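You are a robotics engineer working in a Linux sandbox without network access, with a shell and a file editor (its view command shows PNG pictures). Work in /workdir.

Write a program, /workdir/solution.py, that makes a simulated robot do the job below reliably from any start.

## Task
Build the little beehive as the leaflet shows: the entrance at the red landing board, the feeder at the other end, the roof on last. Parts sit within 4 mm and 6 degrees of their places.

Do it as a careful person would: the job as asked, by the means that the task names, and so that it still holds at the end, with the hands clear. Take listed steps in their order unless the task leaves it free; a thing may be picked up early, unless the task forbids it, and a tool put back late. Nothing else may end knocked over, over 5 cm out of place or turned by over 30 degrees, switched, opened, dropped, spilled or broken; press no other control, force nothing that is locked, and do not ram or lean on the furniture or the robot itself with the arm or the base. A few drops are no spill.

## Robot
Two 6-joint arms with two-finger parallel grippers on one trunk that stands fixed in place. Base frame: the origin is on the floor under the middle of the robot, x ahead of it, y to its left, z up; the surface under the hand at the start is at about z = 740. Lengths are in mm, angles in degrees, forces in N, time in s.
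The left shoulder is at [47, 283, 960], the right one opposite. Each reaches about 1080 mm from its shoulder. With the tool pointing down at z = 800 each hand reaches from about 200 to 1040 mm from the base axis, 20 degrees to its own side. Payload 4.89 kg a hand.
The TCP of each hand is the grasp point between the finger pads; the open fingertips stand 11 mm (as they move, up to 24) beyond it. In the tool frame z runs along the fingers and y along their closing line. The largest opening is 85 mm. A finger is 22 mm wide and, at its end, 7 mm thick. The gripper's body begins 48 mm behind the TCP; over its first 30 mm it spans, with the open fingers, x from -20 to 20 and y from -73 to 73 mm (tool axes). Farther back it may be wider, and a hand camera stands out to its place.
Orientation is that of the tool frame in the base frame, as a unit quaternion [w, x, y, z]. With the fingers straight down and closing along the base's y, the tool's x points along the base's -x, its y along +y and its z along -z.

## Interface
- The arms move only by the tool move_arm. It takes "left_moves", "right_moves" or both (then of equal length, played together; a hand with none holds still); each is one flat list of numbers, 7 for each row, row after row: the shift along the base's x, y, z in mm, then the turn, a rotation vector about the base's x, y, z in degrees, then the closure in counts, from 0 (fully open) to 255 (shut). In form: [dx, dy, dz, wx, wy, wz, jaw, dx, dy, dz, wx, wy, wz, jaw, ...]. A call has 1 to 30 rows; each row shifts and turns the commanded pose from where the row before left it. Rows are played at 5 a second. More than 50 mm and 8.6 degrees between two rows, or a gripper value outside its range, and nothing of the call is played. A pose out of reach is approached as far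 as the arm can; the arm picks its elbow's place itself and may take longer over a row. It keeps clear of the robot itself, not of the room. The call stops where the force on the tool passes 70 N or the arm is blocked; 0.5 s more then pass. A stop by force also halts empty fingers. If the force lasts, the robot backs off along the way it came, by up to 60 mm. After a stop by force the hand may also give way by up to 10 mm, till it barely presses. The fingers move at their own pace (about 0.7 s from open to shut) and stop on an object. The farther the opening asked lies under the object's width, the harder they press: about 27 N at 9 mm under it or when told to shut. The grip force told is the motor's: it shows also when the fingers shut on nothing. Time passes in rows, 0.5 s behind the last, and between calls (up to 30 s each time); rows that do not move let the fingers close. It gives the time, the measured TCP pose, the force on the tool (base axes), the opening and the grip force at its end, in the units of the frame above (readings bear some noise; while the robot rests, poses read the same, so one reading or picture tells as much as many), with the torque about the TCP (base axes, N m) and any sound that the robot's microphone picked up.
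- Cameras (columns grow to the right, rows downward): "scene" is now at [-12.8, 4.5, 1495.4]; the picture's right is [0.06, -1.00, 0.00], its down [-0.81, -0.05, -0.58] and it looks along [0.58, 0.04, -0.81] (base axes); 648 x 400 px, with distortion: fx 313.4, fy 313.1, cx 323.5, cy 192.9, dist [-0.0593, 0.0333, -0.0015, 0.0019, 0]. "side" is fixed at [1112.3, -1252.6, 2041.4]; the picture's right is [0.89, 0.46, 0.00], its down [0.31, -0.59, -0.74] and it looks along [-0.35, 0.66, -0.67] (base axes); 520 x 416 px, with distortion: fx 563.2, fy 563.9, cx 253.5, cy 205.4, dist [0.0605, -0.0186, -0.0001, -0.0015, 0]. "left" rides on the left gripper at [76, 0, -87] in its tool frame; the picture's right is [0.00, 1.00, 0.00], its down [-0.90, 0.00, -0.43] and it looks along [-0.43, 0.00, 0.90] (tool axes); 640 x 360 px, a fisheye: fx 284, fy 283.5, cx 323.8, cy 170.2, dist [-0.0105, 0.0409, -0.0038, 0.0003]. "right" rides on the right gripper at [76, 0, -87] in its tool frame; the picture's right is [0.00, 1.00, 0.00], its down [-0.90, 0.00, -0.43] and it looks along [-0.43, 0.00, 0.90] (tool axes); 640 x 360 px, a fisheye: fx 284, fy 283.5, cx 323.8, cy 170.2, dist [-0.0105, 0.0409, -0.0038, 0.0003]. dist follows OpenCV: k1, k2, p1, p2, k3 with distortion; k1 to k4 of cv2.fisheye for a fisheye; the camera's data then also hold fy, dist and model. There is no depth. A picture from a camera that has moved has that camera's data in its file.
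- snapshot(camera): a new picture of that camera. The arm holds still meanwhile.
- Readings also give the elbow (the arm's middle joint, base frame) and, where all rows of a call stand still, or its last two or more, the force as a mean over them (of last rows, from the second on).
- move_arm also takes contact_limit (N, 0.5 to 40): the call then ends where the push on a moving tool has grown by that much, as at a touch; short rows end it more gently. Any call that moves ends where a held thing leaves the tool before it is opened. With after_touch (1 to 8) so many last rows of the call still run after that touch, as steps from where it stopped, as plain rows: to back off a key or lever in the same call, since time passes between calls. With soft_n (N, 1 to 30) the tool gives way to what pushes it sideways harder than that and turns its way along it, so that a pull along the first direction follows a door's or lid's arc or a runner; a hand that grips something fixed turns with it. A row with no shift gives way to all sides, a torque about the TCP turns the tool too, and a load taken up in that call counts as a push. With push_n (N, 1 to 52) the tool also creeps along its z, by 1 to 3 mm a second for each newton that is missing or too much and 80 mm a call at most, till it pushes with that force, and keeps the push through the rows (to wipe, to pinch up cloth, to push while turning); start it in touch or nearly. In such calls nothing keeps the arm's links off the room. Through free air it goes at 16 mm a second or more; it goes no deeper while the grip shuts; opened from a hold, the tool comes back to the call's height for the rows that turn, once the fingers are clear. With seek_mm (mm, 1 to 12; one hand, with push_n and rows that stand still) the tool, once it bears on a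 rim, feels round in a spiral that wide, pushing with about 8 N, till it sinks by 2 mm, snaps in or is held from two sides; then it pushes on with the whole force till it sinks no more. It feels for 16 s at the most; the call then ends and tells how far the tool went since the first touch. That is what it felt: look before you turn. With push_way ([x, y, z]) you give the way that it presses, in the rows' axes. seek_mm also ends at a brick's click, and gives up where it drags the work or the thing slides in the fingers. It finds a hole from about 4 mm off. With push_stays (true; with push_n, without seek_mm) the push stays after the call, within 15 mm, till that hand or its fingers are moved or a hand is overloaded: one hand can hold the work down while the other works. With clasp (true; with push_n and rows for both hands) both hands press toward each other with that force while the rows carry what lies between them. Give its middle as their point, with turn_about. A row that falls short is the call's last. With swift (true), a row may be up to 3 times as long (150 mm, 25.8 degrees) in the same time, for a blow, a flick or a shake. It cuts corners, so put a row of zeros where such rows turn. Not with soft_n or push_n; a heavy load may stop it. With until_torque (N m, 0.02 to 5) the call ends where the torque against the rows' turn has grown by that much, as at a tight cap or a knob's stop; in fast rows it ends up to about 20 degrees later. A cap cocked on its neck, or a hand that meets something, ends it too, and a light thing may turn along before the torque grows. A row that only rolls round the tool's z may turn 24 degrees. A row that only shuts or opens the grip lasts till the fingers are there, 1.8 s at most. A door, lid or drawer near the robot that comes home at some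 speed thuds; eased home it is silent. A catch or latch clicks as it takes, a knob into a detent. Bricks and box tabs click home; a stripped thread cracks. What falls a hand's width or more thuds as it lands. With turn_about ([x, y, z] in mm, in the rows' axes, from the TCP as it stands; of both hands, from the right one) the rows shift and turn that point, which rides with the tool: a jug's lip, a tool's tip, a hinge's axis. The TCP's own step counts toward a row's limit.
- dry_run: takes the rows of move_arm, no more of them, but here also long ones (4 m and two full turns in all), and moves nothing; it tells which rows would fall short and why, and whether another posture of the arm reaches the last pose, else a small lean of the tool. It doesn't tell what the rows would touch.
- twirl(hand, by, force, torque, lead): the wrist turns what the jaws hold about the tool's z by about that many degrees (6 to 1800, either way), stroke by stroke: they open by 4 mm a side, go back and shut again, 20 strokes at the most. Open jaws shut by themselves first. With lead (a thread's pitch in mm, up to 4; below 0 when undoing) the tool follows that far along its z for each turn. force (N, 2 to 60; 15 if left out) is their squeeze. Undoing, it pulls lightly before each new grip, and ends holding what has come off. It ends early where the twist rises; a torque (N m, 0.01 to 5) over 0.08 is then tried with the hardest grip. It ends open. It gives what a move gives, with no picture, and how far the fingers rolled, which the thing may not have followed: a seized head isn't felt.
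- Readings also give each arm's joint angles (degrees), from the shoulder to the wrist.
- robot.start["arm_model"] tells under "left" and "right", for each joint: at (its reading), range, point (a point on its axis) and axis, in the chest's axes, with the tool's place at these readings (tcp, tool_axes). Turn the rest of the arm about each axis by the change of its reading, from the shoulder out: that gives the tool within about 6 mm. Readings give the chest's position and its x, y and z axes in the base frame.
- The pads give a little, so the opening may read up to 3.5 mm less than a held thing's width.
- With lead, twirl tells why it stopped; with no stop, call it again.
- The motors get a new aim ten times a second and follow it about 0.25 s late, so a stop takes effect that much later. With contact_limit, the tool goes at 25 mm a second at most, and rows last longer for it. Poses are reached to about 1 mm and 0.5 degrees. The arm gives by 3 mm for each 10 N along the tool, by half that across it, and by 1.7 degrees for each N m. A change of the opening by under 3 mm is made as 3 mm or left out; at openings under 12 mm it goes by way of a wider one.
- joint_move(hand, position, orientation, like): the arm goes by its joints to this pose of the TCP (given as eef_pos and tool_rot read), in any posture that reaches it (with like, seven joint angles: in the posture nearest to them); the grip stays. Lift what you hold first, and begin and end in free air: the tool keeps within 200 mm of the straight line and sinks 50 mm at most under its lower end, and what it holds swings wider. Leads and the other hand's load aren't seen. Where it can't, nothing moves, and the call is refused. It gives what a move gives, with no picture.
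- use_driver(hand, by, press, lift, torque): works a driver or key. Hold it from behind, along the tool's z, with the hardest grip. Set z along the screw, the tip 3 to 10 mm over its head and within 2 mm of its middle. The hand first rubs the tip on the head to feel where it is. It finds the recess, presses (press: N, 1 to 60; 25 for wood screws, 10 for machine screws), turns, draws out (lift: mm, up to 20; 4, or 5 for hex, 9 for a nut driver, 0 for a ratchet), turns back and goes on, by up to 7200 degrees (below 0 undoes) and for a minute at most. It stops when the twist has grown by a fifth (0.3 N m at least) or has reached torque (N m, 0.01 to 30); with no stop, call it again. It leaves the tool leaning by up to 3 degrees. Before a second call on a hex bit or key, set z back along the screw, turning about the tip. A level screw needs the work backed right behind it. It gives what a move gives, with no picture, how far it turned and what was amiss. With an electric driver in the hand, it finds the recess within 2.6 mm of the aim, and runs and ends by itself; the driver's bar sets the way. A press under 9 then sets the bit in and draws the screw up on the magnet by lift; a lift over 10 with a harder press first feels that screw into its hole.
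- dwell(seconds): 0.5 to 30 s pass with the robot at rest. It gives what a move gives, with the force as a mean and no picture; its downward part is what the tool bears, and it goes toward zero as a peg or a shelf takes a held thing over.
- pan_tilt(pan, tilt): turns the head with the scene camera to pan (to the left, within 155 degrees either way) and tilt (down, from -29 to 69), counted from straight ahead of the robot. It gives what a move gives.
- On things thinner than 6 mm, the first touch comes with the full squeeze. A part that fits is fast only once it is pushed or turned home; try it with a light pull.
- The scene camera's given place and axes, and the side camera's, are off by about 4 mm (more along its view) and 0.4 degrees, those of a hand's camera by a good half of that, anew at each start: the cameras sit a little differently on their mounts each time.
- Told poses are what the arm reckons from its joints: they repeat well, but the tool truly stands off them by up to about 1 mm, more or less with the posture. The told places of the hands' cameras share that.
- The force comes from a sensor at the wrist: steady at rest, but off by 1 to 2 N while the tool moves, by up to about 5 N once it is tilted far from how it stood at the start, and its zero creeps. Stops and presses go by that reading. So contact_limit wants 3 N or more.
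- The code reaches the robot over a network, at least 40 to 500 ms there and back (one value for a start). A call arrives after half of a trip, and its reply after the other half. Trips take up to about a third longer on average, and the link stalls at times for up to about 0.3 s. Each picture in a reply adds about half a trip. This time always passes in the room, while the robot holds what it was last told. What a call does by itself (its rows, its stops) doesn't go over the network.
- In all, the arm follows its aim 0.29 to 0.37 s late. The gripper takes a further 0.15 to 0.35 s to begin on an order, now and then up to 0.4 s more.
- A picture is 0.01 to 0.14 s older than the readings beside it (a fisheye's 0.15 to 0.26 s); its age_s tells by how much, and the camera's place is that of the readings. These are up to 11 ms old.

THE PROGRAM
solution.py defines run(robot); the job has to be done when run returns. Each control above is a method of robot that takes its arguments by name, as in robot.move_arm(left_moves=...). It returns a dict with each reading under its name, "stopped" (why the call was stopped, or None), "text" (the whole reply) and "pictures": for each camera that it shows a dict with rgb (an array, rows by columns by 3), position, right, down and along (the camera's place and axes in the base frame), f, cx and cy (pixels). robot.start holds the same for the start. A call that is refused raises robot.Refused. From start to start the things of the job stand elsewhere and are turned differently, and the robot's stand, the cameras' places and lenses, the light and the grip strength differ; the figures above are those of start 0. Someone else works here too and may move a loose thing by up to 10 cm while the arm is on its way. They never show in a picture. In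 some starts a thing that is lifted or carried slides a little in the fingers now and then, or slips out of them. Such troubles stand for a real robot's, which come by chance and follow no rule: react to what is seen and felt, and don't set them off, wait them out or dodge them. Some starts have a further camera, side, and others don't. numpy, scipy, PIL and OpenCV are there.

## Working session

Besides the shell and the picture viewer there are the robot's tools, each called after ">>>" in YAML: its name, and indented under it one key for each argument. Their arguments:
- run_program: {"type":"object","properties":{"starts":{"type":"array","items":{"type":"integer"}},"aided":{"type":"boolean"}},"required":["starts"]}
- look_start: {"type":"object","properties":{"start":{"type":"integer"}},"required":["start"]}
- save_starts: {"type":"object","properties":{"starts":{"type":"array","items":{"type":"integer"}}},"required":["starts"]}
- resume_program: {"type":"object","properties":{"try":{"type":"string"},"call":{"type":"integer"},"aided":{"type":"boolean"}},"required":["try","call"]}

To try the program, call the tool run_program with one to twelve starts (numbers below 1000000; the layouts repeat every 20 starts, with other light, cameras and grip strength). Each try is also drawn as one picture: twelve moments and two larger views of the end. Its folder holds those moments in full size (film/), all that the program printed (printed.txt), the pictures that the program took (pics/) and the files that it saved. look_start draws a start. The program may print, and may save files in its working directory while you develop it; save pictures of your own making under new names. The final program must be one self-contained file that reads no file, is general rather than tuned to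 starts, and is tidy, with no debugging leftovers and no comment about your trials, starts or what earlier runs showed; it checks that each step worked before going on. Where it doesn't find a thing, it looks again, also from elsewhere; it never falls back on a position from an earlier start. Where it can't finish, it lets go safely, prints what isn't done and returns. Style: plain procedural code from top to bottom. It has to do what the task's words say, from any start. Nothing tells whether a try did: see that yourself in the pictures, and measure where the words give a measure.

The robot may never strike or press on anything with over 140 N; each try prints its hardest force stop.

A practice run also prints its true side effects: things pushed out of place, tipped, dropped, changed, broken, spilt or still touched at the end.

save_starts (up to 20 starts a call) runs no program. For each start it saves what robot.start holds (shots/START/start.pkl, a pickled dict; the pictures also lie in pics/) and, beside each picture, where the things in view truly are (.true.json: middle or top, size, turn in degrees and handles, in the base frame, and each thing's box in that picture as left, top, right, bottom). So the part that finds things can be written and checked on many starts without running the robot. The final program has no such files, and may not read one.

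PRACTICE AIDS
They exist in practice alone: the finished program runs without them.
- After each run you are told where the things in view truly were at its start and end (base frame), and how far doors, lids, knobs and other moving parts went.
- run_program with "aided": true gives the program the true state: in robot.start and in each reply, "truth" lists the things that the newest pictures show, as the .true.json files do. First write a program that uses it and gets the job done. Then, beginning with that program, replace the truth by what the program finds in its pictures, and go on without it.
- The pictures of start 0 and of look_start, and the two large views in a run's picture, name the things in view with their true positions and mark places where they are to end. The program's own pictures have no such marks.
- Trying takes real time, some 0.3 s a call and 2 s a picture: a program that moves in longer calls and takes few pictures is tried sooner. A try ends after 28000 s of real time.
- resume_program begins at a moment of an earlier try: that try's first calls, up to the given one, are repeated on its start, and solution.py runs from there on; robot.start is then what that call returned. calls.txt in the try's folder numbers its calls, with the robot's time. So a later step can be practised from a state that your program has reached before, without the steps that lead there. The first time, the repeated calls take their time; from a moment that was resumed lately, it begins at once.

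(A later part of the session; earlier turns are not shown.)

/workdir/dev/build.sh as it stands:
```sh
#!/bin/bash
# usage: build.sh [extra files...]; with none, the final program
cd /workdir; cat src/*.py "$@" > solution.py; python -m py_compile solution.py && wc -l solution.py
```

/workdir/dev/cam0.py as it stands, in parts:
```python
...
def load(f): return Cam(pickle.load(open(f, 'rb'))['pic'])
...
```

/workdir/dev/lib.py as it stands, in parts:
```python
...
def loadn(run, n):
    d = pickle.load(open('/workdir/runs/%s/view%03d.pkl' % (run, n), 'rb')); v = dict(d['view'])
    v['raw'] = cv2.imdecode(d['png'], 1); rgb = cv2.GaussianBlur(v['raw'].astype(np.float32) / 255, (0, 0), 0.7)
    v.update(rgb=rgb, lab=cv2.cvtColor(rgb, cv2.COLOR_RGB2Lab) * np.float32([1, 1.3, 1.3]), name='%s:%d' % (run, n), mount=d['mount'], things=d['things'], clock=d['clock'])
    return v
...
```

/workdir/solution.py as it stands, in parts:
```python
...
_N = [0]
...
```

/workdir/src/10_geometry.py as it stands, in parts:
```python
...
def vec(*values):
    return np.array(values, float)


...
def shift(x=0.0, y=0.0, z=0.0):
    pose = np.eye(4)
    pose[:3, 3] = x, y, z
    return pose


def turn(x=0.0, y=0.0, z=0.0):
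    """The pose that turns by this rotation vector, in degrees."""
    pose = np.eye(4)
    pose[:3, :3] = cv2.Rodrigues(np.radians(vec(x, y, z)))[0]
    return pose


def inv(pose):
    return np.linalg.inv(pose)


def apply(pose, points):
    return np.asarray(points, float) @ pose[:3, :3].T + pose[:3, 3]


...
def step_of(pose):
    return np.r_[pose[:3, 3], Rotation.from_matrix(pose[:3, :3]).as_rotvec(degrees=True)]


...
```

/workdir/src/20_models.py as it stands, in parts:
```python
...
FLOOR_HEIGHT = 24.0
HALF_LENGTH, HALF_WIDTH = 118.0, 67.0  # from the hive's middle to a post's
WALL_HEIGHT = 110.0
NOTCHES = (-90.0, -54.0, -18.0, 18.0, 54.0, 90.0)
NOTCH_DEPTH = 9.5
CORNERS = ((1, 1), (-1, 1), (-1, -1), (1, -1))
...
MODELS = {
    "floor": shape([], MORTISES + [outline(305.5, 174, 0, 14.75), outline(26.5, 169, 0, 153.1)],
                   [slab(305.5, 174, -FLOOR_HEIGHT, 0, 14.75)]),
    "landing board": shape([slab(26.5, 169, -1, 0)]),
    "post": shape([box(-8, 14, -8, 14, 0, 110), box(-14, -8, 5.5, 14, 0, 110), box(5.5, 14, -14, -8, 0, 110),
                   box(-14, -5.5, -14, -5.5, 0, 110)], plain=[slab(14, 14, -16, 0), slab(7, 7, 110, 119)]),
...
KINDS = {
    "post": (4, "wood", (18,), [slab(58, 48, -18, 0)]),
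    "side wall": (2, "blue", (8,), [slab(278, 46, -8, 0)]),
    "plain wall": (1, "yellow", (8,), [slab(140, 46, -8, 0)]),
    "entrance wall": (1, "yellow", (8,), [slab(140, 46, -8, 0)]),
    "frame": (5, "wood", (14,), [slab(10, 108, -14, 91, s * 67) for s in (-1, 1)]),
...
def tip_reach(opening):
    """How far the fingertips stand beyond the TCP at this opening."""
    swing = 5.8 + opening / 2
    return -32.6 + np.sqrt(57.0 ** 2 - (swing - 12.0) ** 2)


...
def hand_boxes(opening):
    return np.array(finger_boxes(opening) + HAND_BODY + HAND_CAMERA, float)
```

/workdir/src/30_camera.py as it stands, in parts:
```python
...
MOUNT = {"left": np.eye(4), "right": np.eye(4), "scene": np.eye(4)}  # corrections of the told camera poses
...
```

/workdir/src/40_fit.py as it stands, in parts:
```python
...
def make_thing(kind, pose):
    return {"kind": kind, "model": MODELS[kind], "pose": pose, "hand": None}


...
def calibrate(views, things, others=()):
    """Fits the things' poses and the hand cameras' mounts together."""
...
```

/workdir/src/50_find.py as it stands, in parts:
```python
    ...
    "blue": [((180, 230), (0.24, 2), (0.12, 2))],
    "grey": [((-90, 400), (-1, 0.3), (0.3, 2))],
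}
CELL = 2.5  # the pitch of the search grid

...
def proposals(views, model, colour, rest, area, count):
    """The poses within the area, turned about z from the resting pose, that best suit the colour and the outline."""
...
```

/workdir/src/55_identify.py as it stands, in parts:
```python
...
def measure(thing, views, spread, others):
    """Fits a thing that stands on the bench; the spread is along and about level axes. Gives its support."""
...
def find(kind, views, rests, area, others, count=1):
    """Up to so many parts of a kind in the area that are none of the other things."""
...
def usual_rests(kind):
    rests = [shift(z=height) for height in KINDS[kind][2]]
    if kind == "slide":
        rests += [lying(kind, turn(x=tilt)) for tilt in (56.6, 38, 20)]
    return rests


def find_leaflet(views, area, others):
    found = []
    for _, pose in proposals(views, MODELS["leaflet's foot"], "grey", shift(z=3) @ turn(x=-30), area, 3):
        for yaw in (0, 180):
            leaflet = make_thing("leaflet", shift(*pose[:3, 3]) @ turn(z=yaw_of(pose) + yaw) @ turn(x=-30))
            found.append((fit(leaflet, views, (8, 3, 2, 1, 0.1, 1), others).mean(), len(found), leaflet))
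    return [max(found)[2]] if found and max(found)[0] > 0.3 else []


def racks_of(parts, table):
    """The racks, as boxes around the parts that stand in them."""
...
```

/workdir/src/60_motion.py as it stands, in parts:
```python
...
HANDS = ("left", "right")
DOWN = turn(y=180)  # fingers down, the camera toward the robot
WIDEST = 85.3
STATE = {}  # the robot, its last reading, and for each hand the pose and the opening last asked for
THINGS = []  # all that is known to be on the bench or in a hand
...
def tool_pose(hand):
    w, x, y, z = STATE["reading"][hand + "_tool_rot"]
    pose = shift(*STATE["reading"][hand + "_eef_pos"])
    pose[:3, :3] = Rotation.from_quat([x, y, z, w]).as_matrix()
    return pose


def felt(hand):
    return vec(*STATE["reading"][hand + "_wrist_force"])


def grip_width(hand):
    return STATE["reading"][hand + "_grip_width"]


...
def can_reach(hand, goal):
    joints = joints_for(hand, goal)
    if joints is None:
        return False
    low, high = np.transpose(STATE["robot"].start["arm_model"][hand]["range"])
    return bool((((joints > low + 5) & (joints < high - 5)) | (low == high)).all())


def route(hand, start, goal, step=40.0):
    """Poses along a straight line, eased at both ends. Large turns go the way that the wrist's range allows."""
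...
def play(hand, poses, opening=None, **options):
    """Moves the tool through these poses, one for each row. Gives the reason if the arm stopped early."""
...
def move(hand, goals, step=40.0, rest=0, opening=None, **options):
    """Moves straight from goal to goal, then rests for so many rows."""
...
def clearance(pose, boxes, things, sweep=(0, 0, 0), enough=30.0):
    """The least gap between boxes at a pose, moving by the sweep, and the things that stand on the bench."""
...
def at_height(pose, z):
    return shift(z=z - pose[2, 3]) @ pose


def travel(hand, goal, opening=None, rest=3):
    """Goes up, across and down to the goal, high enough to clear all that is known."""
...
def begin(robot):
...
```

```bash
cd /workdir; cat dev/tail.py; echo ------; cat dev/survey0.py; echo ------; cat dev/t13.py; echo ------; cat dev/lib.py; echo -----; cat dev/mv.py
```

```text
# ---- development hooks
import pickle as _pk, time as _time
_look = look
_N = [0]
def look(hand):
    v = _look(hand)
    _N[0] += 1
    keep = {k: v[k] for k in ('camera', 'told', 'tool', 'opening', 'focal', 'centre', 'dist', 'fisheye')}
    _pk.dump(dict(view=keep, png=cv2.imencode('.png', v['raw'])[1], mount=dict(MOUNT), things=[{k: t[k] for k in t if k != 'model'} for t in THINGS], clock=STATE['reading'].get('clock')), open('view%03d.pkl' % _N[0], 'wb'))
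    v['n'] = _N[0]
    return v
_make_view = make_view
def make_view(camera, picture, *a, **k):
    v = _make_view(camera, picture, *a, **k); v['raw'] = picture['rgb']; return v
def fmt(T): return np.round(np.r_[T[:3, 3], Rotation.from_matrix(T[:3, :3]).as_euler('xyz', degrees=True)], 1).tolist()
np.set_printoptions(suppress=True, precision=2, linewidth=170)
------
def run(robot):
    begin(robot)
    sv = make_view('scene', robot.start['pictures']['scene'])
    best = []
    for sc, p in proposals([sv], MODELS['landing board'], 'red', shift(z=24), ((150, 1000), (-600, 600), 740), 1):
        for yaw in (0, 180):
            th = make_thing('floor', p @ turn(z=yaw) @ shift(-153.1))
            best.append((fit(th, [sv], (6, 6, .1, .01, .01, 3)), th))
    floor = max(best, key=lambda b: b[0])[1]
    x, y, z = floor['pose'][:3, 3]
    for hand, s in (('left', 1), ('right', -1)):
        move(hand, [at_height(STATE['aim'][hand], z + 310), shift(x - 110, y + s * 340, z + 310) @ DOWN], rest=3)
    for hand, s in (('left', 1), ('right', -1)):
        poses = [shift(x + dx, y + s * dy, z + 310) @ DOWN for dx, dy in ((-110, 340), (70, 340), (70, 100), (-110, 100))]
        poses += [shift(x, y, z + 170) @ turn(z=yaw) @ turn(y=tilt) @ DOWN for yaw, tilt in ((s * 90, 0), (s * 90, 25), (0, 20), (-s * 90, 25), (-s * 90, 0))]
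        for p in poses:
            st = move(hand, [p], rest=3)
            print(hand, st, np.round(step_of(inv(p) @ tool_pose(hand)), 1), np.round(joints_for(hand, p) - STATE['reading'][hand + '_joint angles'], 1), file=open('log.txt','a'))
            look(hand)
        move(hand, [at_height(STATE['aim'][hand], z + 310), poses[0]])
------
exec(open('/workdir/dev/lib.py').read())
import time, json
cal=pickle.load(open('dev/cal.pkl','rb'))
for run in sys.argv[1:] or cal:
    s=int(run.split('start')[1]); vs=[loadn(run,n) for n in range(1,19)]
    MOUNT.update(cal[run][0]); fl=cal[run][1]['left']; x,y,z=fl[:3,3]
    area=((x-260,x+330),(y-580,y+580),z-24); t=time.time()
    vs=[vs[i] for i in (0,1,2,3,5,7,9,10,11,12,14,16)]
    things=[make_thing('floor',fl),make_thing('table',shift(z=z-24))]
    lf=find_leaflet(vs,area,things); things+=lf
    truth=[t for c in ('scene','side','left','right') for f in glob.glob(f'shots/{s}/pics/*{c}.true.json') for t in json.load(open(f))['things']]
    C=np.array([t['centre'] for t in truth])
    out=['leaf '+str([fmt(l['pose'])[::5] for l in lf])]
    for kind,(n,*_) in KINDS.items():
        f=find(kind,vs,usual_rests(kind),area,things,n); things+=f+racks_of(f,area[2])
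        o=kind[:5]+('' if len(f)==n else ' MISSING')
        for th in f:
            c=apply(th['pose'],centre_of(th['model'])); k=np.linalg.norm(C-c,axis=1).argmin()
            o+=' %.2f'%th['match']+('/%.1f'%np.linalg.norm(C[k]-c) if kind not in('roof','cork') else '')+('/y%.0f'%wrap(yaw_of(th['pose'])-truth[k]['yaw']) if kind in('post','entrance wall','slide') else '')+('/t%.0f'%lean_of(th['pose']) if kind=='slide' else '')
        out.append(o)
    print(s,'%.0fs'%(time.time()-t),' | '.join(out),flush=True)
------
import glob, pickle, sys
for _f in sorted(glob.glob('/workdir/src/*.py')):
    exec(compile(open(_f).read(), _f, 'exec'))
def qpose(st, h):
    q = st[h+'_tool_rot']; T = shift(*st[h+'_eef_pos']); T[:3, :3] = Rotation.from_quat([q[1], q[2], q[3], q[0]]).as_matrix(); return T
def loadv(f, h=None):
    d = pickle.load(open(f, 'rb')); st = d['state']
    if h is None: h = min(('left', 'right'), key=lambda h: np.linalg.norm(np.array(st[h+'_eef_pos'])-d['pic']['position']))
    v = make_view(h, d['pic'], st[h+'_eef_pos'], st[h+'_grip_width']); v['raw'] = d['pic']['rgb']; v['name'] = f.split('/')[-1][:-4]; v['state'] = st
    return v
def draw(view, things, others=(), sc=3, crop=True, gamma=0.8):
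    raw = view.get('raw', (view['rgb']*255).astype(np.uint8))
    im = cv2.resize((255*(raw[:, :, ::-1]/255.)**gamma).astype(np.uint8), None, fx=sc, fy=sc, interpolation=cv2.INTER_CUBIC)
    allp = []
    for t in things:
        for s in gather([view], t, list(things)+list(others), 4):
            miss, trust = pull(s, np.zeros(len(s['local'])), 0.8)
            for p, tr in zip(s['pixels'], trust):
                q = (p+.5)*sc-.5; allp.append(q)
                cv2.circle(im, (int(q[0]*16), int(q[1]*16)), 16, (255, 255, 0) if tr > .25 else (255, 0, 255), -1, cv2.LINE_AA, 4)
    if crop and allp:
        a = np.maximum(np.min(allp, 0)-25, 0).astype(int); b = (np.max(allp, 0)+25).astype(int)
        im = im[a[1]:b[1], a[0]:b[0]]
    im = im[::-1, ::-1].copy() if view['fisheye'] else im.copy()
    cv2.putText(im, view.get('name', ''), (3, 14), 0, .5, (0, 255, 255), 1)
    return im
def pack(ims, W=1900):
    rows = [[]]
    for i in ims:
        if i.shape[1] > W: i = i[:, :W-2]
        if sum(k.shape[1]+2 for k in rows[-1])+i.shape[1]+2 > W: rows.append([])
        rows[-1].append(i)
    out = []
    for l in rows:
        if not l: continue
        H = max(i.shape[0] for i in l); r = np.hstack([cv2.copyMakeBorder(i, 0, H-i.shape[0]+2, 0, 2, 0) for i in l]); out.append(r)
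    W = max(r.shape[1] for r in out)
    return np.vstack([cv2.copyMakeBorder(r, 0, 0, 0, W-r.shape[1], 0) for r in out])
def ortho(view, pose, ra, rb, sc=4, grid=10, gamma=.7):
    s = np.arange(ra[0], ra[1], 1/sc); t = np.arange(rb[1], rb[0], -1/sc)
    P = np.stack(np.broadcast_arrays(s[None, :], t[:, None], 0.), -1)
    uv = project(view, apply(pose, P)).astype(np.float32)
    raw = view.get('raw', (view['rgb']*255).astype(np.uint8))
    im = cv2.remap((255*(raw[:, :, ::-1]/255.)**gamma).astype(np.uint8), uv[..., 0], uv[..., 1], cv2.INTER_CUBIC)
    ov = im.copy()
    for v in np.arange(np.ceil(ra[0]/grid)*grid, ra[1], grid):
        x = int(round((v-ra[0])*sc)); cv2.line(ov, (x, 0), (x, im.shape[0]), (255, 255, 0), 1)
    for v in np.arange(np.ceil(rb[0]/grid)*grid, rb[1], grid):
        y = int(round((rb[1]-v)*sc)); cv2.line(ov, (0, y), (im.shape[1], y), (255, 255, 0), 1)
    im = cv2.addWeighted(im, .78, ov, .22, 0)
    lab = grid*max(1, int(np.ceil(36/(grid*sc))))
    for v in np.arange(np.ceil(ra[0]/lab)*lab, ra[1], lab): cv2.putText(im, '%d' % v, (int((v-ra[0])*sc)-8, 10), 0, .35, (0, 255, 255), 1)
    for v in np.arange(np.ceil(rb[0]/lab)*lab, rb[1], lab): cv2.putText(im, '%d' % v, (0, int((rb[1]-v)*sc)+4), 0, .35, (0, 255, 255), 1)
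    return im
def fmt(T): return np.round(np.r_[T[:3, 3], Rotation.from_matrix(T[:3, :3]).as_euler('xyz', degrees=True)], 2).tolist()
np.set_printoptions(suppress=True, precision=2, linewidth=170)
def dimfit(builder, dims, groups, free, its=4, others=()):
    """groups: (views, pose, hand, spread); builder(dims) -> model; fits the dims named in free"""
    things = [dict(kind='x', model=builder(dims), pose=g[1], hand=g[2]) for g in groups]
    for it in range(its):
        m0 = builder(dims); 
        for t in things: t['model'] = m0
        dE = []
        for k in free:
            d = dict(dims); d[k] += 1e-4; e = builder(d)['edges']
            if e.shape != m0['edges'].shape:
                d[k] -= 2e-4; e = builder(d)['edges']; dE.append(-(e[:, :3]-m0['edges'][:, :3])/1e-4)
            else: dE.append((e[:, :3]-m0['edges'][:, :3])/1e-4)
        terms = []; n = len(free)+6*len(things)
        for i, (t, g) in enumerate(zip(things, groups)):
            if it == 0: fit(t, g[0], g[3], list(things)+list(others))
            for s in gather(g[0], t, list(things)+list(others), 6):
                J = np.zeros((len(s['local']), n)); J[:, len(free)+6*i:len(free)+6*i+6] = offset_slopes(s, np.eye(4))
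                for j, de in enumerate(dE):
                    s2 = dict(s); s2['local'] = s['local']+.05*de[s['index']]
                    J[:, j] = edge_offsets(s2, pose_in(s['view'], t), eye_of(s['view']))/.05
                terms.append((s, J))
        sp = np.r_[np.full(len(free), 3.), np.ravel([np.maximum(g[3], 1e-3) for g in groups])]; x = np.zeros(n)
        for _ in range(8):
            A, b = np.diag(sp**-2), -x/sp**2
            for s, J in terms:
                miss, tr = pull(s, J@x, [2.5, 1.5, 1, 1, 1, 1, 1, 1][it]); A = A+(J.T*tr)@J; b = b+(J.T*tr)@miss
            x = x+np.linalg.solve(A, b)
        for j, k in enumerate(free): dims[k] += x[j]
        for i, t in enumerate(things): t['pose'] = t['pose']@nudge(x[len(free)+6*i:len(free)+6*i+6])
    sd = np.sqrt(np.diag(np.linalg.inv(A)))*.5
    print({k: '%.2f+-%.2f' % (dims[k], sd[j]) for j, k in enumerate(free)})
    m0 = builder(dims)
    for t in things: t['model'] = m0; print('  pose', fmt(t['pose']))
    return things
OFF={0:(0,0),5:(0,0),16:(0,0),19:(0,0),1:(0,-50),18:(0,-50),2:(-50,-100),7:(-50,-100),17:(-50,-100),3:(-100,0),8:(-100,0),12:(-100,0),4:(100,0),9:(100,0),10:(100,0),14:(100,0),15:(100,0),6:(-50,0),11:(-100,100),13:(-100,100)}
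def loadn(run, n):
    d = pickle.load(open('/workdir/runs/%s/view%03d.pkl' % (run, n), 'rb')); v = dict(d['view'])
    v['raw'] = cv2.imdecode(d['png'], 1); rgb = cv2.GaussianBlur(v['raw'].astype(np.float32) / 255, (0, 0), 0.7)
    v.update(rgb=rgb, lab=cv2.cvtColor(rgb, cv2.COLOR_RGB2Lab) * np.float32([1, 1.3, 1.3]), name='%s:%d' % (run, n), mount=d['mount'], things=d['things'], clock=d['clock'])
    return v
def ray(v, px):
    px = vec(639-px[0], 359-px[1]); from scipy.optimize import least_squares
    r = least_squares(lambda a: to_pixels(v, vec(a[0], a[1], 1))-px, [0.01, 0.01]).x
    E = eye_of(v); return E[:3, 3], unit(E[:3, :3]@vec(*r, 1))
def onz(v, px, z=740):
    o, d = ray(v, px); return o+d*(z-o[2])/d[2]
def tri(*obs):
    A = np.zeros((3, 3)); b = np.zeros(3)
    for v, px in obs:
        o, d = ray(v, px); M = np.eye(3)-np.outer(d, d); A += M; b += M@o
    return np.linalg.solve(A, b)
-----
import sys
exec(open('/workdir/dev/lib.py').read())
# mv.py run scale n...
run=sys.argv[1]; sc=float(sys.argv[2]); ims=[]
for n in sys.argv[3:]:
    v=loadn(run,int(n)); im=cv2.resize(v['raw'][::-1,::-1,::-1].copy(),None,fx=sc,fy=sc,interpolation=cv2.INTER_CUBIC if sc>1 else cv2.INTER_AREA)
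    cv2.putText(im,n,(5,18),0,.6,(0,255,255),1); ims.append(im)
cv2.imwrite('/workdir/v/a.png',pack(ims,1930))
```

View /workdir/start0/pics/000_scene.png

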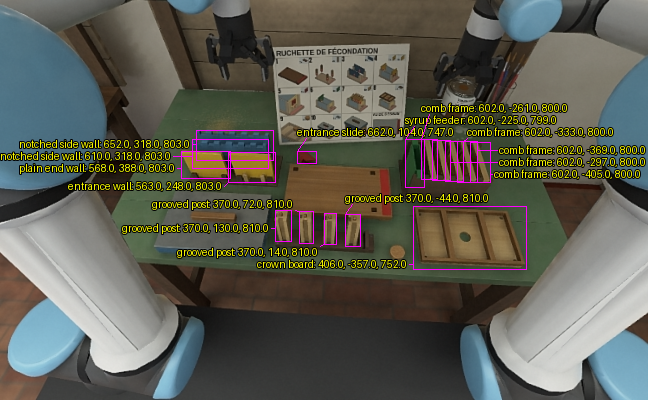

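```bash
cd /workdir; ls runs/008_start0 runs/008_start0/* | head -80; cat shots/0/pics/*scene.true.json | head -c 2500; python - <<'E'
import pickle
d=pickle.load(open('shots/0/start.pkl','rb'))
print(d.keys()); print(d['arm_model']['left'])
E
```

```text
runs/008_start0/calls.txt
runs/008_start0/film.png
runs/008_start0/log.txt
runs/008_start0/printed.txt
runs/008_start0/solution.py
runs/008_start0/view001.pkl
runs/008_start0/view002.pkl
runs/008_start0/view003.pkl
runs/008_start0/view004.pkl
runs/008_start0/view005.pkl
runs/008_start0/view006.pkl
runs/008_start0/view007.pkl
runs/008_start0/view008.pkl
runs/008_start0/view009.pkl
runs/008_start0/view010.pkl
runs/008_start0/view011.pkl
runs/008_start0/view012.pkl
runs/008_start0/view013.pkl
runs/008_start0/view014.pkl
runs/008_start0/view015.pkl
runs/008_start0/view016.pkl
runs/008_start0/view017.pkl
runs/008_start0/view018.pkl

runs/008_start0:
calls.txt
film
film.png
log.txt
pics
printed.txt
solution.py
view001.pkl
view002.pkl
view003.pkl
view004.pkl
view005.pkl
view006.pkl
view007.pkl
view008.pkl
view009.pkl
view010.pkl
view011.pkl
view012.pkl
view013.pkl
view014.pkl
view015.pkl
view016.pkl
view017.pkl
view018.pkl

runs/008_start0/film:
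00_0s.png
01_7s.png
02_14s.png
03_21s.png
04_28s.png
05_35s.png
06_41s.png
07_47s.png
08_55s.png
09_62s.png
10_69s.png
11_73s.png

runs/008_start0/pics:
000_left.json
000_left.png
000_right.json
000_right.png
000_scene.json
000_scene.png
000_side.json
000_side.png
005_left.json
005_left.png
007_left.json
007_left.png
010_left.json
010_left.png
{"time_s": 0.0, "things": [{"name": "grooved post", "centre": [370.0, 130.0, 810.0], "size": [28.0, 28.0, 135.0], "yaw": -90.0, "tilt": 0, "foot_top_z": [742.0, 877.0], "box": [275, 210, 291, 241]}, {"name": "grooved post", "centre": [370.0, 72.0, 810.0], "size": [28.0, 28.0, 135.0], "yaw": -90.0, "tilt": 0, "foot_top_z": [742.0, 877.0], "box": [299, 211, 313, 243]}, {"name": "grooved post", "centre": [370.0, 14.0, 810.0], "size": [28.0, 28.0, 135.0], "yaw": -90.0, "tilt": 0, "foot_top_z": [742.0, 877.0], "box": [324, 213, 336, 244]}, {"name": "grooved post", "centre": [370.0, -44.0, 810.0], "size": [28.0, 28.0, 135.0], "yaw": -90.0, "tilt": 0, "foot_top_z": [742.0, 877.0], "box": [345, 214, 360, 246]}, {"name": "notched side wall", "centre": [652.0, 318.0, 803.0], "size": [219.0, 10.0, 110.0], "yaw": -90.0, "tilt": 0, "foot_top_z": [748.0, 858.0], "box": [196, 130, 273, 160]}, {"name": "notched side wall", "centre": [610.0, 318.0, 803.0], "size": [219.0, 10.0, 110.0], "yaw": -90.0, "tilt": 0, "foot_top_z": [748.0, 858.0], "box": [192, 139, 268, 168]}, {"name": "plain end wall", "centre": [568.0, 388.0, 803.0], "size": [117.0, 10.0, 110.0], "yaw": -90.0, "tilt": 0, "foot_top_z": [748.0, 858.0], "box": [181, 151, 230, 178]}, {"name": "entrance wall", "centre": [563.0, 248.0, 803.0], "size": [117.0, 20.0, 110.0], "yaw": -90.0, "tilt": 0, "foot_top_z": [748.0, 858.0], "box": [228, 152, 275, 182]}, {"name": "entrance slide", "centre":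 [662.0, 104.0, 747.0], "size": [50.0, 22.0, 46.0], "yaw": -134.0, "tilt": 56, "foot_top_z": [726.0, 769.0], "box": [297, 151, 316, 163]}, {"name": "syrup feeder", "centre": [602.0, -225.0, 799.0], "size": [24.0, 144.0, 94.0], "yaw": -90.0, "tilt": 0, "foot_top_z": [752.0, 846.0], "box": [405, 139, 424, 187]}, {"name": "comb frame", "centre": [602.0, -261.0, 800.0], "size": [16.0, 144.0, 92.0], "yaw": -90.0, "tilt": 0, "foot_top_z": [754.0, 846.0], "box": [421, 139, 437, 179]}, {"name": "comb frame", "centre": [602.0, -297.0, 800.0], "size": [16.0, 144.0, 92.0], "yaw": -90.0, "tilt": 0, "foot_top_z": [754.0, 846.0], "box": [432, 140, 450, 180]}, {"name": "comb frame", "centre": [602.0, -333.0, 800.0], "size": [16.0, 144.0, 92.0], "yaw": -90.0, "tilt": 0, "foot_top_z": [754.0, 846.0], "box": [445, 141, 463, 181]}, {"name": "comb frame", "centre": [602.0, -369.0, 800.0], "size": [16.0, 144.0, 92.0], "yaw": -90.0, "tilt": 0, "foot_top_z": [754.0, 846.0], "box": [457, 141, 477, 182]}, {"name": "comb frame", "centre": [602.0, -405.0, 8dict_keys(['stopped', 'text', 'clock', 'left_eef_pos', 'left_tool_rot', 'left_wrist_force', 'left_ft_torque', 'left_grip_width', 'left_grip_force', 'left_joint angles', 'left_elbow', 'right_eef_pos', 'right_tool_rot', 'right_wrist_force', 'right_ft_torque', 'right_grip_width', 'right_grip_force', 'right_joint angles', 'right_elbow', 'chest position', 'chest axes', 'head pan, tilt', 'pictures', 'arm_model'])
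{'at': [5.18, 13.45, 0.0, 85.86, 99.38, 89.98, 5.07], 'range': [[-170.0, 170.0], [-95.0, 112.0], [0.0, 0.0], [2.0, 164.0], [-66.0, 273.0], [-170.0, 170.0], [-175.0, 175.0]], 'point': [[60.0, 420.0, 0.0], [47.5, 282.6, 0.0], [47.5, 282.6, 0.0], [157.9, 404.1, 413.3], [543.1, 369.2, 349.9], [531.6, 242.7, 349.9], [631.3, 233.6, 250.0]], 'axis': [[0.0, 0.0, -1.0], [0.0903, 0.9959, 0.0], [0.0, 0.0, 0.0], [0.0903, 0.9959, 0.0], [-0.0903, -0.9959, 0.0], [0.9959, -0.0903, 0.001], [-0.001, 0.0004, 1.0]], 'slides': [False, False, False, False, False, False, False], 'tcp': [631.5, 233.6, 107.9], 'tool_axes': [[-1.0, 0.0019, -0.001], [0.0019, 1.0, -0.0004], [0.001, -0.0004, -1.0]]}
```

```bash
cd /workdir; cat > src/70_plan.py <<'E'
# ---------------------------------------------------------------- choosing the hand, the part and the grip

LUG_SEAT = WALL_HEIGHT - NOTCH_DEPTH
STEPS = ([("post", shift(i * HALF_LENGTH, j * HALF_WIDTH) @ turn(z=90 * k)) for k, (i, j) in enumerate(CORNERS)]
         + [("side wall", shift(y=s * HALF_WIDTH)) for s in (-1, 1)]
         + [("plain wall", shift(-HALF_LENGTH) @ turn(z=90)), ("entrance wall", shift(HALF_LENGTH) @ turn(z=90)),
            ("slide", shift(HALF_LENGTH + 7.5) @ turn(z=90)), ("feeder", shift(NOTCHES[0], 0, LUG_SEAT - 85) @ turn(z=90))]
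         + [("frame", shift(NOTCHES[k], 0, LUG_SEAT - 83) @ turn(z=90)) for k in (5, 1, 2, 3, 4)]
         + [("crown board", shift(z=WALL_HEIGHT)), ("cork", shift(z=WALL_HEIGHT - 0.5)), ("roof", shift(z=WALL_HEIGHT - 4))])

# For each kind: the height over its seat at which it begins to engage, and the turns that leave it the same.
FITS = {"post": (16, (0,)), "side wall": (110, (0, 180)), "plain wall": (110, (0, 180)), "entrance wall": (110, (0,)),
        "slide": (32, (0,)), "feeder": (NOTCH_DEPTH, (0, 180)), "frame": (NOTCH_DEPTH, (0, 180)),
        "crown board": (9, (0, 180)), "cork": (8.5, (0, 90, 180, 270)), "roof": (30, (0, 180))}
RELEASE = 4.5  # how much wider than a part the fingers open to let it go
BACK = 45.0  # how far behind a grip the hand stands to look at it


def make_grip(x, y, top, depth, width, play, yaw, tilt=0.0, drop=0.0, cost=0.0):
    """A hold on a part: the fingertips reach depth under its top and come in with play on each side of its width.
    With drop, the part is let go that far over its seat, where the fingers have no room lower down."""
    pose = shift(x, y, top - depth) @ turn(z=yaw) @ turn(y=tilt) @ DOWN @ shift(z=-tip_reach(width))
    return {"pose": pose, "depth": depth, "width": width, "opening": width + 2 * play, "drop": drop, "cost": cost}


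def grips_of(kind):
    if kind == "post":
        return [make_grip(0, 0, 110, 27, 28, 7, yaw) for yaw in (0, 90, 180, 270)]
    if kind == "slide":
        return [make_grip(0, -14.5, 46, 15, 14, 3.5, 90, -tilt) for tilt in (11, 14, 17, 20)]
    if kind == "feeder":
        return [make_grip(0, s * 10.9, 94, 24, 2.2, 3.2, yaw) for s in (-1, 1) for yaw in (0, 180)]
    if kind == "frame":
        return [make_grip(0, 0, 92, depth, 16, 3, yaw, drop=drop, cost=drop)
                for depth, drop in ((18, 0), (10.5, 5.5)) for yaw in (0, 180)]
    if kind == "crown board":
        return [make_grip(s * 52, 0, 24, 14, 14, 7, yaw) for s in (-1, 1) for yaw in (90, 270)]
    if kind == "cork":
        return [make_grip(0, 0, 22.5, 11, 38, 6, yaw) for yaw in range(0, 360, 30)]
    if kind == "roof":
        return [make_grip(0, 0, 58.7, 19, 18.6, 7, yaw) for yaw in (0, 180)]
    return [make_grip(0, 0, WALL_HEIGHT, 28, 10, 6, yaw) for yaw in (0, 180)]


def loose_parts(kind):
    return [thing for thing in THINGS if thing["kind"] == kind and not thing["hand"]]


def all_but(part):
    return [thing for thing in THINGS if thing is not part]


def side_of(hand):
    return 1 if hand == "left" else -1


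def other_hand(hand):
    return HANDS[hand == "left"]


def awkwardness(pose, opening, obstacles):
    """The cost of bringing the hand to this pose: infinite without room, else growing with narrowness and wrist turn."""
    boxes = hand_boxes(opening)
    gap = min(clearance(pose, boxes, obstacles, -BACK * pose[:3, 2]), clearance(pose, boxes, obstacles, (0, 0, 200)))
    return 12 / (gap + 1) + np.linalg.norm(step_of(pose @ inv(DOWN))[3:]) / 180 if gap > 0.3 else np.inf


def choose(parts, grips, seats, hands):
    """The easiest way to bring one of the parts to one of the seats: hand, part, grip and seat, or None."""
    hive, options = STATE["hive"]["pose"], []
    for grip in grips:
        ends = [hive @ seat @ shift(z=grip["drop"]) @ grip["pose"] for seat in seats]
        end_costs = [awkwardness(end, grip["width"] + RELEASE, [t for t in THINGS if t["kind"] != parts[0]["kind"]]) for end in ends]
        for part in parts:
            start = part["pose"] @ grip["pose"]
            cost = grip["cost"] + awkwardness(start, grip["opening"], all_but(part))
            for hand in hands:
                bother = (hand != STATE["working"]) - side_of(hand) * (start[1, 3] - hive[1, 3]) / 200
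                options += [(cost + end_cost + bother, (hand, part, grip, seat), (start, end))
                            for seat, end, end_cost in zip(seats, ends, end_costs)]
    for cost, option, poses in sorted(options, key=lambda entry: entry[0]):
        if cost < np.inf and all(can_reach(option[0], shift(z=up) @ pose) for pose in poses for up in (0, 150)):
            return option
    return None


E
cat > src/75_survey.py <<'E'
# ---------------------------------------------------------------- surveying the bench

def table_height():
    return STATE["hive"]["pose"][2, 3] - FLOOR_HEIGHT


def over_hive(x, y, z):
    return shift(*(STATE["hive"]["pose"][:3, 3] + vec(x, y, z)))


def park(hand):
    travel(hand, over_hive(-110, side_of(hand) * 400, 310) @ DOWN, rest=0)


def looks_from(hand, poses):
    views = []
    for pose in poses:
        if can_reach(hand, pose) and not travel(hand, pose, WIDEST):
            views.append(look(hand))
    return views


def find_floor(views, area, model):
    """The floor board, with what stands on it, found by its red landing board."""
    found = []
    for _, pose in proposals(views, MODELS["landing board"], "red", shift(z=FLOOR_HEIGHT), area, 2):
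        for yaw in (0, 180):
            hive = dict(make_thing("floor", pose @ turn(z=yaw) @ shift(-153.1)), model=model)
            found.append((fit(hive, views, (6, 6, 0.1, 0.01, 0.01, 3)).mean(), hive))
    support, hive = max(found, key=lambda entry: entry[0], default=(0, None))
    return hive if support > 0.2 else None


def first_sight():
    """Finds the floor board with the head's camera, turning the head if need be."""
    picture = STATE["robot"].start["pictures"]["scene"]
    for pan, tilt in ((0, 55), (25, 50), (-25, 50), (0, 40), (0, 68)):
        hive = find_floor([make_view("scene", picture)], ((150, 1000), (-600, 600), 740), MODELS["floor"])
        if hive:
            return hive
        call("pan_tilt", pan=pan, tilt=tilt)
        picture = STATE["robot"].snapshot(camera="scene")["pictures"]["scene"]
    return None


def bench_poses(hand, turned=0):
    places = ((-110, 340), (70, 340), (70, 100), (-110, 100))
    return [over_hive(x, side_of(hand) * y, 310) @ turn(z=turned * side_of(hand)) @ DOWN for x, y in places]


def bench_area():
    x, y = STATE["hive"]["pose"][:2, 3]
    return (x - 260, x + 330), (y - 580, y + 580), table_height()


def take_stock(kind, count, views, area):
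    """Looks in the views for so many more parts of a kind and adds those found to the known things."""
    found = find(kind, views, usual_rests(kind), area, THINGS, count)
    THINGS.extend(found + racks_of(found, area[2]))
    return found


def survey():
    """Calibrates the hand cameras on the floor board and finds the leaflet and the parts."""
    hive, views = STATE["hive"], {}
    for hand in HANDS:
        move(hand, [at_height(STATE["aim"][hand], max(STATE["aim"][hand][2, 3], hive["pose"][2, 3] + 310))])
        park(hand)
    for hand in HANDS:
        side = side_of(hand)
        close = [over_hive(0, 0, 170) @ turn(z=yaw) @ turn(y=tilt) @ DOWN
                 for yaw, tilt in ((side * 90, 0), (side * 90, 25), (0, 20), (-side * 90, 25), (-side * 90, 0))]
        views[hand] = looks_from(hand, bench_poses(hand) + close)
        park(hand)
    for hand in HANDS:
        fit(hive, views[hand], (8, 8, 3, 0.01, 0.01, 1.5))
        calibrate(views[hand], [hive])
    THINGS.append(make_thing("table", shift(z=table_height())))
    views = [view for hand in HANDS for view in views[hand][:4] + views[hand][5:8:2]]
    THINGS.extend(find_leaflet(views, bench_area(), THINGS))
    for kind, (count, *_) in KINDS.items():
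        take_stock(kind, count, views, bench_area())


E
cat > src/80_job.py <<'E'
# ---------------------------------------------------------------- taking and fitting a part

def glide(hand, goal, step=40.0, rest=2, **options):
    """Moves so that the measured pose, which lags a little behind the aim, comes to the goal."""
    return move(hand, [with_lag(hand, goal)], step, rest, **options)


def with_lag(hand, goal):
    aim, now = STATE["aim"][hand], tool_pose(hand)
    pose = aim @ inv(now) @ goal
    pose[:3, 3] = goal[:3, 3] + aim[:3, 3] - now[:3, 3]
    return pose


def set_jaws(hand, opening):
    play(hand, [STATE["aim"][hand]] * 4, opening)


def refit_hive(views, others):
    """Corrects the hive's place from views of it. Gives how well it matches them."""
    return fit(STATE["hive"], views, (1.2, 1.2, 0.1, 0.01, 0.01, 0.3), others).mean()


def take_over(hand):
    """Makes this hand the working one: the other moves aside and this one measures the hive for itself."""
    if STATE["working"] != hand:
        if STATE["working"]:
            park(STATE["working"])
        STATE["working"] = hand
        top = STATE["hive"]["model"]["boxes"][:, 2].max()
        views = looks_from(hand, [over_hive(0, 0, max(top + 90, 170)) @ turn(z=yaw) @ DOWN for yaw in (90, -90)])
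        fit(STATE["hive"], views, (1.5, 1.5, 0.7, 0.01, 0.01, 0.3), THINGS)


def is_holding(hand, grip):
    return -4.5 < grip_width(hand) - grip["width"] < 3 and grip_width(hand) > 0.5


def take(hand, part, grip):
    """Looks at the part from close by, grips it and lifts it. False if it isn't there or isn't held."""
    if travel(hand, part["pose"] @ grip["pose"] @ shift(z=-BACK), WIDEST):
        return False
    measure(part, [look(hand)], (1.5, 1.5, 0.3, 0.1, 0.1, 0.01 if part["kind"] == "cork" else 1), THINGS)
    if part["match"] < 0.15:
        return False
    goal = part["pose"] @ grip["pose"]
    set_jaws(hand, grip["opening"])
    glide(hand, goal @ shift(z=-grip["depth"] - 4))
    if not glide(hand, goal, 4, contact_limit=6):
        x, _, z = (inv(tool_pose(hand)) @ goal)[:3, 3]
        set_jaws(hand, 0)
        if is_holding(hand, grip):
            part.update(hand=hand, pose=shift(x, 0, z) @ inv(grip["pose"]))
            move(hand, [shift(z=25) @ STATE["aim"][hand]], 10, 1)
            return True
        set_jaws(hand, grip["opening"])
    move(hand, [goal @ shift(z=-BACK)], 15)
    return False


def sight(hand, part, grip):
    """Measures the part in the fingers, and the hive below it."""
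    view = look(hand)
    pads = inv(part["pose"]) @ shift(z=tip_reach(grip["width"]) - grip["depth"] / 2)
    fit(part, [view], (1, 0.3, 1, 1.0 if part["kind"] == "crown board" else 0.3, 1.5, 0.5), THINGS, pads)
    refit_hive([view], THINGS)


def height_over(hand, part, seat):
    return (inv(STATE["hive"]["pose"] @ seat) @ tool_pose(hand) @ part["pose"])[2, 3]


def lower(hand, part, grip, seat):
    """Brings the held part over its seat and lowers it there by feel. True once it is home."""
    def tool_at(x, y, z):
        return STATE["hive"]["pose"] @ seat @ shift(x, y, z) @ inv(part["pose"])

    entry, aside = FITS[part["kind"]][0], -12 if part["kind"] == "slide" else 0
    top = STATE["hive"]["model"]["boxes"][:, 2].max() - seat[2, 3] - part["model"]["boxes"][:, 2].min()
    if travel(hand, tool_at(0, aside, top + 22)):
        return False
    sight(hand, part, grip)
    for x, y in ((0, 0), (0, 0), (1.3, 0), (-1.3, 0), (0, 1.3), (0, -1.3)):
        glide(hand, tool_at(0, aside / 2, entry + 12), 10, 3, contact_limit=8)
        sight(hand, part, grip)
        glide(hand, tool_at(x, y, entry + 4), 4, contact_limit=8)
        lag = with_lag(hand, tool_at(x, y, entry))[:3, 3] - tool_at(x, y, entry)[:3, 3]
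        base = with_lag(hand, tool_at(x, y, 0))
        end = grip["drop"] or -3
        stages = [(max(entry - 5, end), 1.5), (max(min(3, entry - 5), end), 5), (end, 1.5)]
        poses = [STATE["aim"][hand]]
        for height, step in stages:
            poses += route(hand, poses[-1], shift(z=height) @ base, step)
        play(hand, poses[1:], contact_limit=10)
        if height_over(hand, part, seat) < grip["drop"] + 2:
            return True
        move(hand, [shift(z=entry + 18 - height_over(hand, part, seat)) @ STATE["aim"][hand]], 10)
    return False


def let_go(hand, part, grip):
    part.update(hand=None, pose=tool_pose(hand) @ part["pose"])
    set_jaws(hand, grip["width"] + RELEASE)
    move(hand, [STATE["aim"][hand] @ shift(z=-BACK)], 10)
    set_jaws(hand, WIDEST)


def join_hive(part, seat):
    """Makes the seated part a piece of the hive's model."""
    hive, model = STATE["hive"], part["model"]
    ends = np.stack([apply(seat, model["boxes"][:, :, i]) for i in (0, 1)], 2)
    edges = np.c_[apply(seat, model["edges"][:, :3]), model["edges"][:, 3:] @ seat[:3, :3].T]
    hive["model"] = {"boxes": np.vstack([hive["model"]["boxes"], np.sort(ends, 2)]),
                     "edges": np.vstack([hive["model"]["edges"], edges])}
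    THINGS[:] = all_but(part)


def sits(hand, part, seat):
    """Checks in a picture that the part is in its place."""
    view = look(hand)
    part["pose"] = STATE["hive"]["pose"] @ seat
    refit_hive([view], THINGS)
    part["pose"] = STATE["hive"]["pose"] @ seat
    measure(part, [view], (1, 1, 1.5, 0.7, 0.7, 0.01 if part["kind"] == "cork" else 1), THINGS)
    miss = step_of(inv(STATE["hive"]["pose"] @ seat) @ part["pose"])
    return part["match"] > 0.15 and np.linalg.norm(miss[:3]) < 4 and np.linalg.norm(miss[3:]) < 4


def fit_part(kind, seat):
    seats = [seat @ turn(z=yaw) for yaw in FITS[kind][1]]
    for _ in range(3):
        option = choose(loose_parts(kind), grips_of(kind), seats, HANDS) if loose_parts(kind) else None
        if not option:
            return False
        hand, part, grip, seat = option
        take_over(hand)
        if take(hand, part, grip):
            if not lower(hand, part, grip, seat):
                return False
            let_go(hand, part, grip)
            sits(hand, part, seat)
            join_hive(part, seat)
            return True
    return False


def run(robot):
    begin(robot)
    STATE.update(hive=first_sight(), working=None)
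    THINGS.append(STATE["hive"])
    survey()
    for kind, seat in STEPS:
        if not fit_part(kind, seat):
            print("Not done:", kind)
            return
    park(STATE["working"])
E
cat > dev/tail.py <<'E'


# ---- development hooks
import pickle as _pk, time as _time, traceback as _tb
np.set_printoptions(suppress=True, precision=2, linewidth=170)
def fmt(T): return np.round(np.r_[T[:3, 3], Rotation.from_matrix(T[:3, :3]).as_euler('xyz', degrees=True)], 1).tolist()
def _r(v, n=1): return np.round(np.array(v, float), n).tolist()
_LOG = open('log.txt', 'a'); _D = [0]; _N = [0]; _C = [0]; _T0 = _time.time()
def log(*a): print('%6.1f' % STATE.get('reading', {}).get('clock', 0), ' ' * _D[0], *a, file=_LOG, flush=True)
_look = look
def look(hand):
    v = _look(hand); _C[0] += 1
    _N[0] += 1
    keep = {k: v[k] for k in ('camera', 'told', 'tool', 'opening', 'focal', 'centre', 'dist', 'fisheye')}
    _pk.dump(dict(view=keep, png=cv2.imencode('.png', v['raw'])[1], mount=dict(MOUNT), things=[{k: t[k] for k in t if k != 'model' or t['model'] is not MODELS.get(t['kind'])} for t in THINGS], clock=STATE['reading'].get('clock')), open('view%03d.pkl' % _N[0], 'wb'))
    v['n'] = _N[0]
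    log('LOOK', _N[0], hand)
    return v
_make_view = make_view
def make_view(camera, picture, *a, **k):
    v = _make_view(camera, picture, *a, **k); v['raw'] = picture['rgb']; return v
_call = call
def call(name, **a):
    st = _call(name, **a); _C[0] += 1
    for h in HANDS:
        if h + '_moves' in a:
            R = STATE['reading']; T = tool_pose(h); A = STATE['aim'][h]
            log('.', _C[0], h[0], len(a[h + '_moves']) // 7, 'cl%s' % a['contact_limit'] if 'contact_limit' in a else '', _r(T[:3, 3]), 'err', _r(T[:3, 3] - A[:3, 3]), _r(step_of(T @ inv(A))[3:]), 'F', _r(felt(h)), _r(R[h + '_ft_torque'], 2), 'w', _r(grip_width(h)), _r(R[h + '_grip_force'], 0),
                ('STOP ' + str(st)[:150]) if st else '', *[l[:200] for l in R['text'].split('\n') if 'sound' in l.lower() or 'hear' in l.lower()])
    return st
_fit = fit
def fit(thing, views, spread, others=(), pivot=np.eye(4), search=True):
    p = thing['pose']; s = _fit(thing, views, spread, others, pivot, search)
    if not _Q[0]: log('fit', thing['kind'], thing['hand'] or '', 'd', _r(step_of(inv(p @ pivot) @ thing['pose'] @ pivot), 2), 'sup %.2f n %d' % (s.mean(), len(s)), fmt(thing['pose']))
    return s
_Q = [0]
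def _short(x):
    if isinstance(x, dict): return x.get('kind', 'view') + (str(fmt(x['pose'])) + ('m%.2f' % x['match'] if 'match' in x else '') if 'kind' in x else '') if 'width' not in x else 'grip' + str(fmt(x['pose']))
    if isinstance(x, np.ndarray): return str(fmt(x)) if x.shape == (4, 4) else str(_r(x)) if x.size < 8 else 'array'
    if isinstance(x, (list, tuple)): return '(' + ', '.join(_short(i) for i in x[:6]) + ')'
    if isinstance(x, float): return '%.2f' % x
    return str(x)
def _wrap(name, quiet=False, args=True):
    if name not in globals(): return
    f = globals()[name]
    def g(*a, **k):
        log('>', name, _short(a[:3]) if args else ''); _D[0] += 1; _Q[0] += quiet
        try: r = f(*a, **k)
        finally: _D[0] -= 1; _Q[0] -= quiet
        log('<', name, _short(r), *([_short(a[1])] if name in ('sits', 'take') else []))
        return r
    globals()[name] = g
for _n in 'fit_part take lower let_go sits take_over park survey hand_over search_for find_again put_down press_home'.split(): _wrap(_n)
for _n in 'find find_leaflet find_floor'.split(): _wrap(_n, True, False)
_wrap('choose', args=False)
_ho = height_over
def height_over(*a):
    r = _ho(*a); log('height %.2f' % r); return r
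_run = run
def run(robot):
    try: _run(robot)
    except Exception: log(_tb.format_exc()); raise
    finally: log('END real %.0f cpu %.0f' % (_time.time() - _T0, _time.process_time()))
E
python - <<'E'
import re
p='/workdir/src/50_find.py'; s=open(p).read()
s=s.replace('''    "grey": [((-90, 400), (-1, 0.3), (0.3, 2))],
''','''    "grey": [((-90, 400), (-1, 0.3), (0.3, 2))],
    "white": [((-90, 400), (-1, 0.22), (0.3, 2))],
''')
open(p,'w').write(s)
p='/workdir/src/55_identify.py'; s=open(p).read()
s=s.replace('''MODELS["leaflet's foot"], "grey", shift(z=3) @ turn(x=-30), area, 3)''','''MODELS["leaflet's foot"], "white", shift(z=3) @ turn(x=-30), area, 5)''')
open(p,'w').write(s)
E
cat > dev/t15.py <<'E'
exec(open('/workdir/dev/lib.py').read())
import time, json
cal=pickle.load(open('dev/cal.pkl','rb'))
for run in sys.argv[1:] or cal:
    s=int(run.split('start')[1]); vs=[loadn(run,n) for n in range(1,19)]
    MOUNT.update(cal[run][0]); fl=cal[run][1]['left']; x,y,z=fl[:3,3]
    area=((x-260,x+330),(y-580,y+580),z-24); t=time.time()
    vs=[vs[i] for i in (0,1,2,3,5,7,9,10,11,12,14,16)]
    things=[make_thing('floor',fl),make_thing('table',shift(z=z-24))]
    lf=find_leaflet(vs,area,things)
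    print(s,'%.0fs'%(time.time()-t),[fmt(l['pose']) for l in lf],fmt(fl),flush=True)
E
python dev/t15.py; dev/build.sh dev/tail.py
```

```text
1 4s [[741.01, -139.59, 742.46, -29.78, 0.03, -93.22]] [534.85, -39.55, 763.42, 0.1, 0.07, -89.97]
14 4s [[836.74, -66.23, 742.84, -29.83, -0.05, -83.81]] [635.1, 10.14, 763.53, 0.16, 0.01, -89.96]
2 3s [[720.6, -101.31, 743.22, -29.7, -0.02, -89.1]] [485.19, -89.77, 763.62, 0.11, 0.06, -89.97]
0 3s [[747.5, -10.13, 742.28, -29.78, -0.05, -82.9]] [535.48, 10.33, 763.47, 0.16, -0.02, -89.96]
9 3s [[799.44, 115.3, 742.33, -29.76, -0.02, -95.6]] [634.55, 10.23, 762.93, 0.16, -0.04, -89.99]
11 3s [[688.37, 126.77, 743.36, -29.85, 0.07, -88.0]] [435.67, 110.25, 764.06, 0.21, 0.02, -89.88]
12 4s [[661.51, 14.25, 743.14, -29.89, 0.06, -92.13]] [435.32, 9.67, 763.28, 0.15, -0.01, -89.99]
19 3s [[288.9, -397.02, 741.21, -30.14, 0.59, 90.09]] [534.33, 9.29, 763.55, -0.03, 0.01, -89.98]
8 4s [[647.83, 76.59, 743.59, -29.76, 0.07, -101.36]] [434.88, 9.72, 763.83, 0.09, 0.01, -89.93]
7 4s [[693.85, -88.57, 743.67, -29.98, 0.18, -95.67]] [485.83, -89.01, 764.32, 0.2, 0.1, -89.85]
1232 solution.py
```

```bash
cd /workdir; python dev/mv.py 008_start19 0.75 1 2 3 4 6 8 10 11 12 13 15 17
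```

```text
(no output)
```

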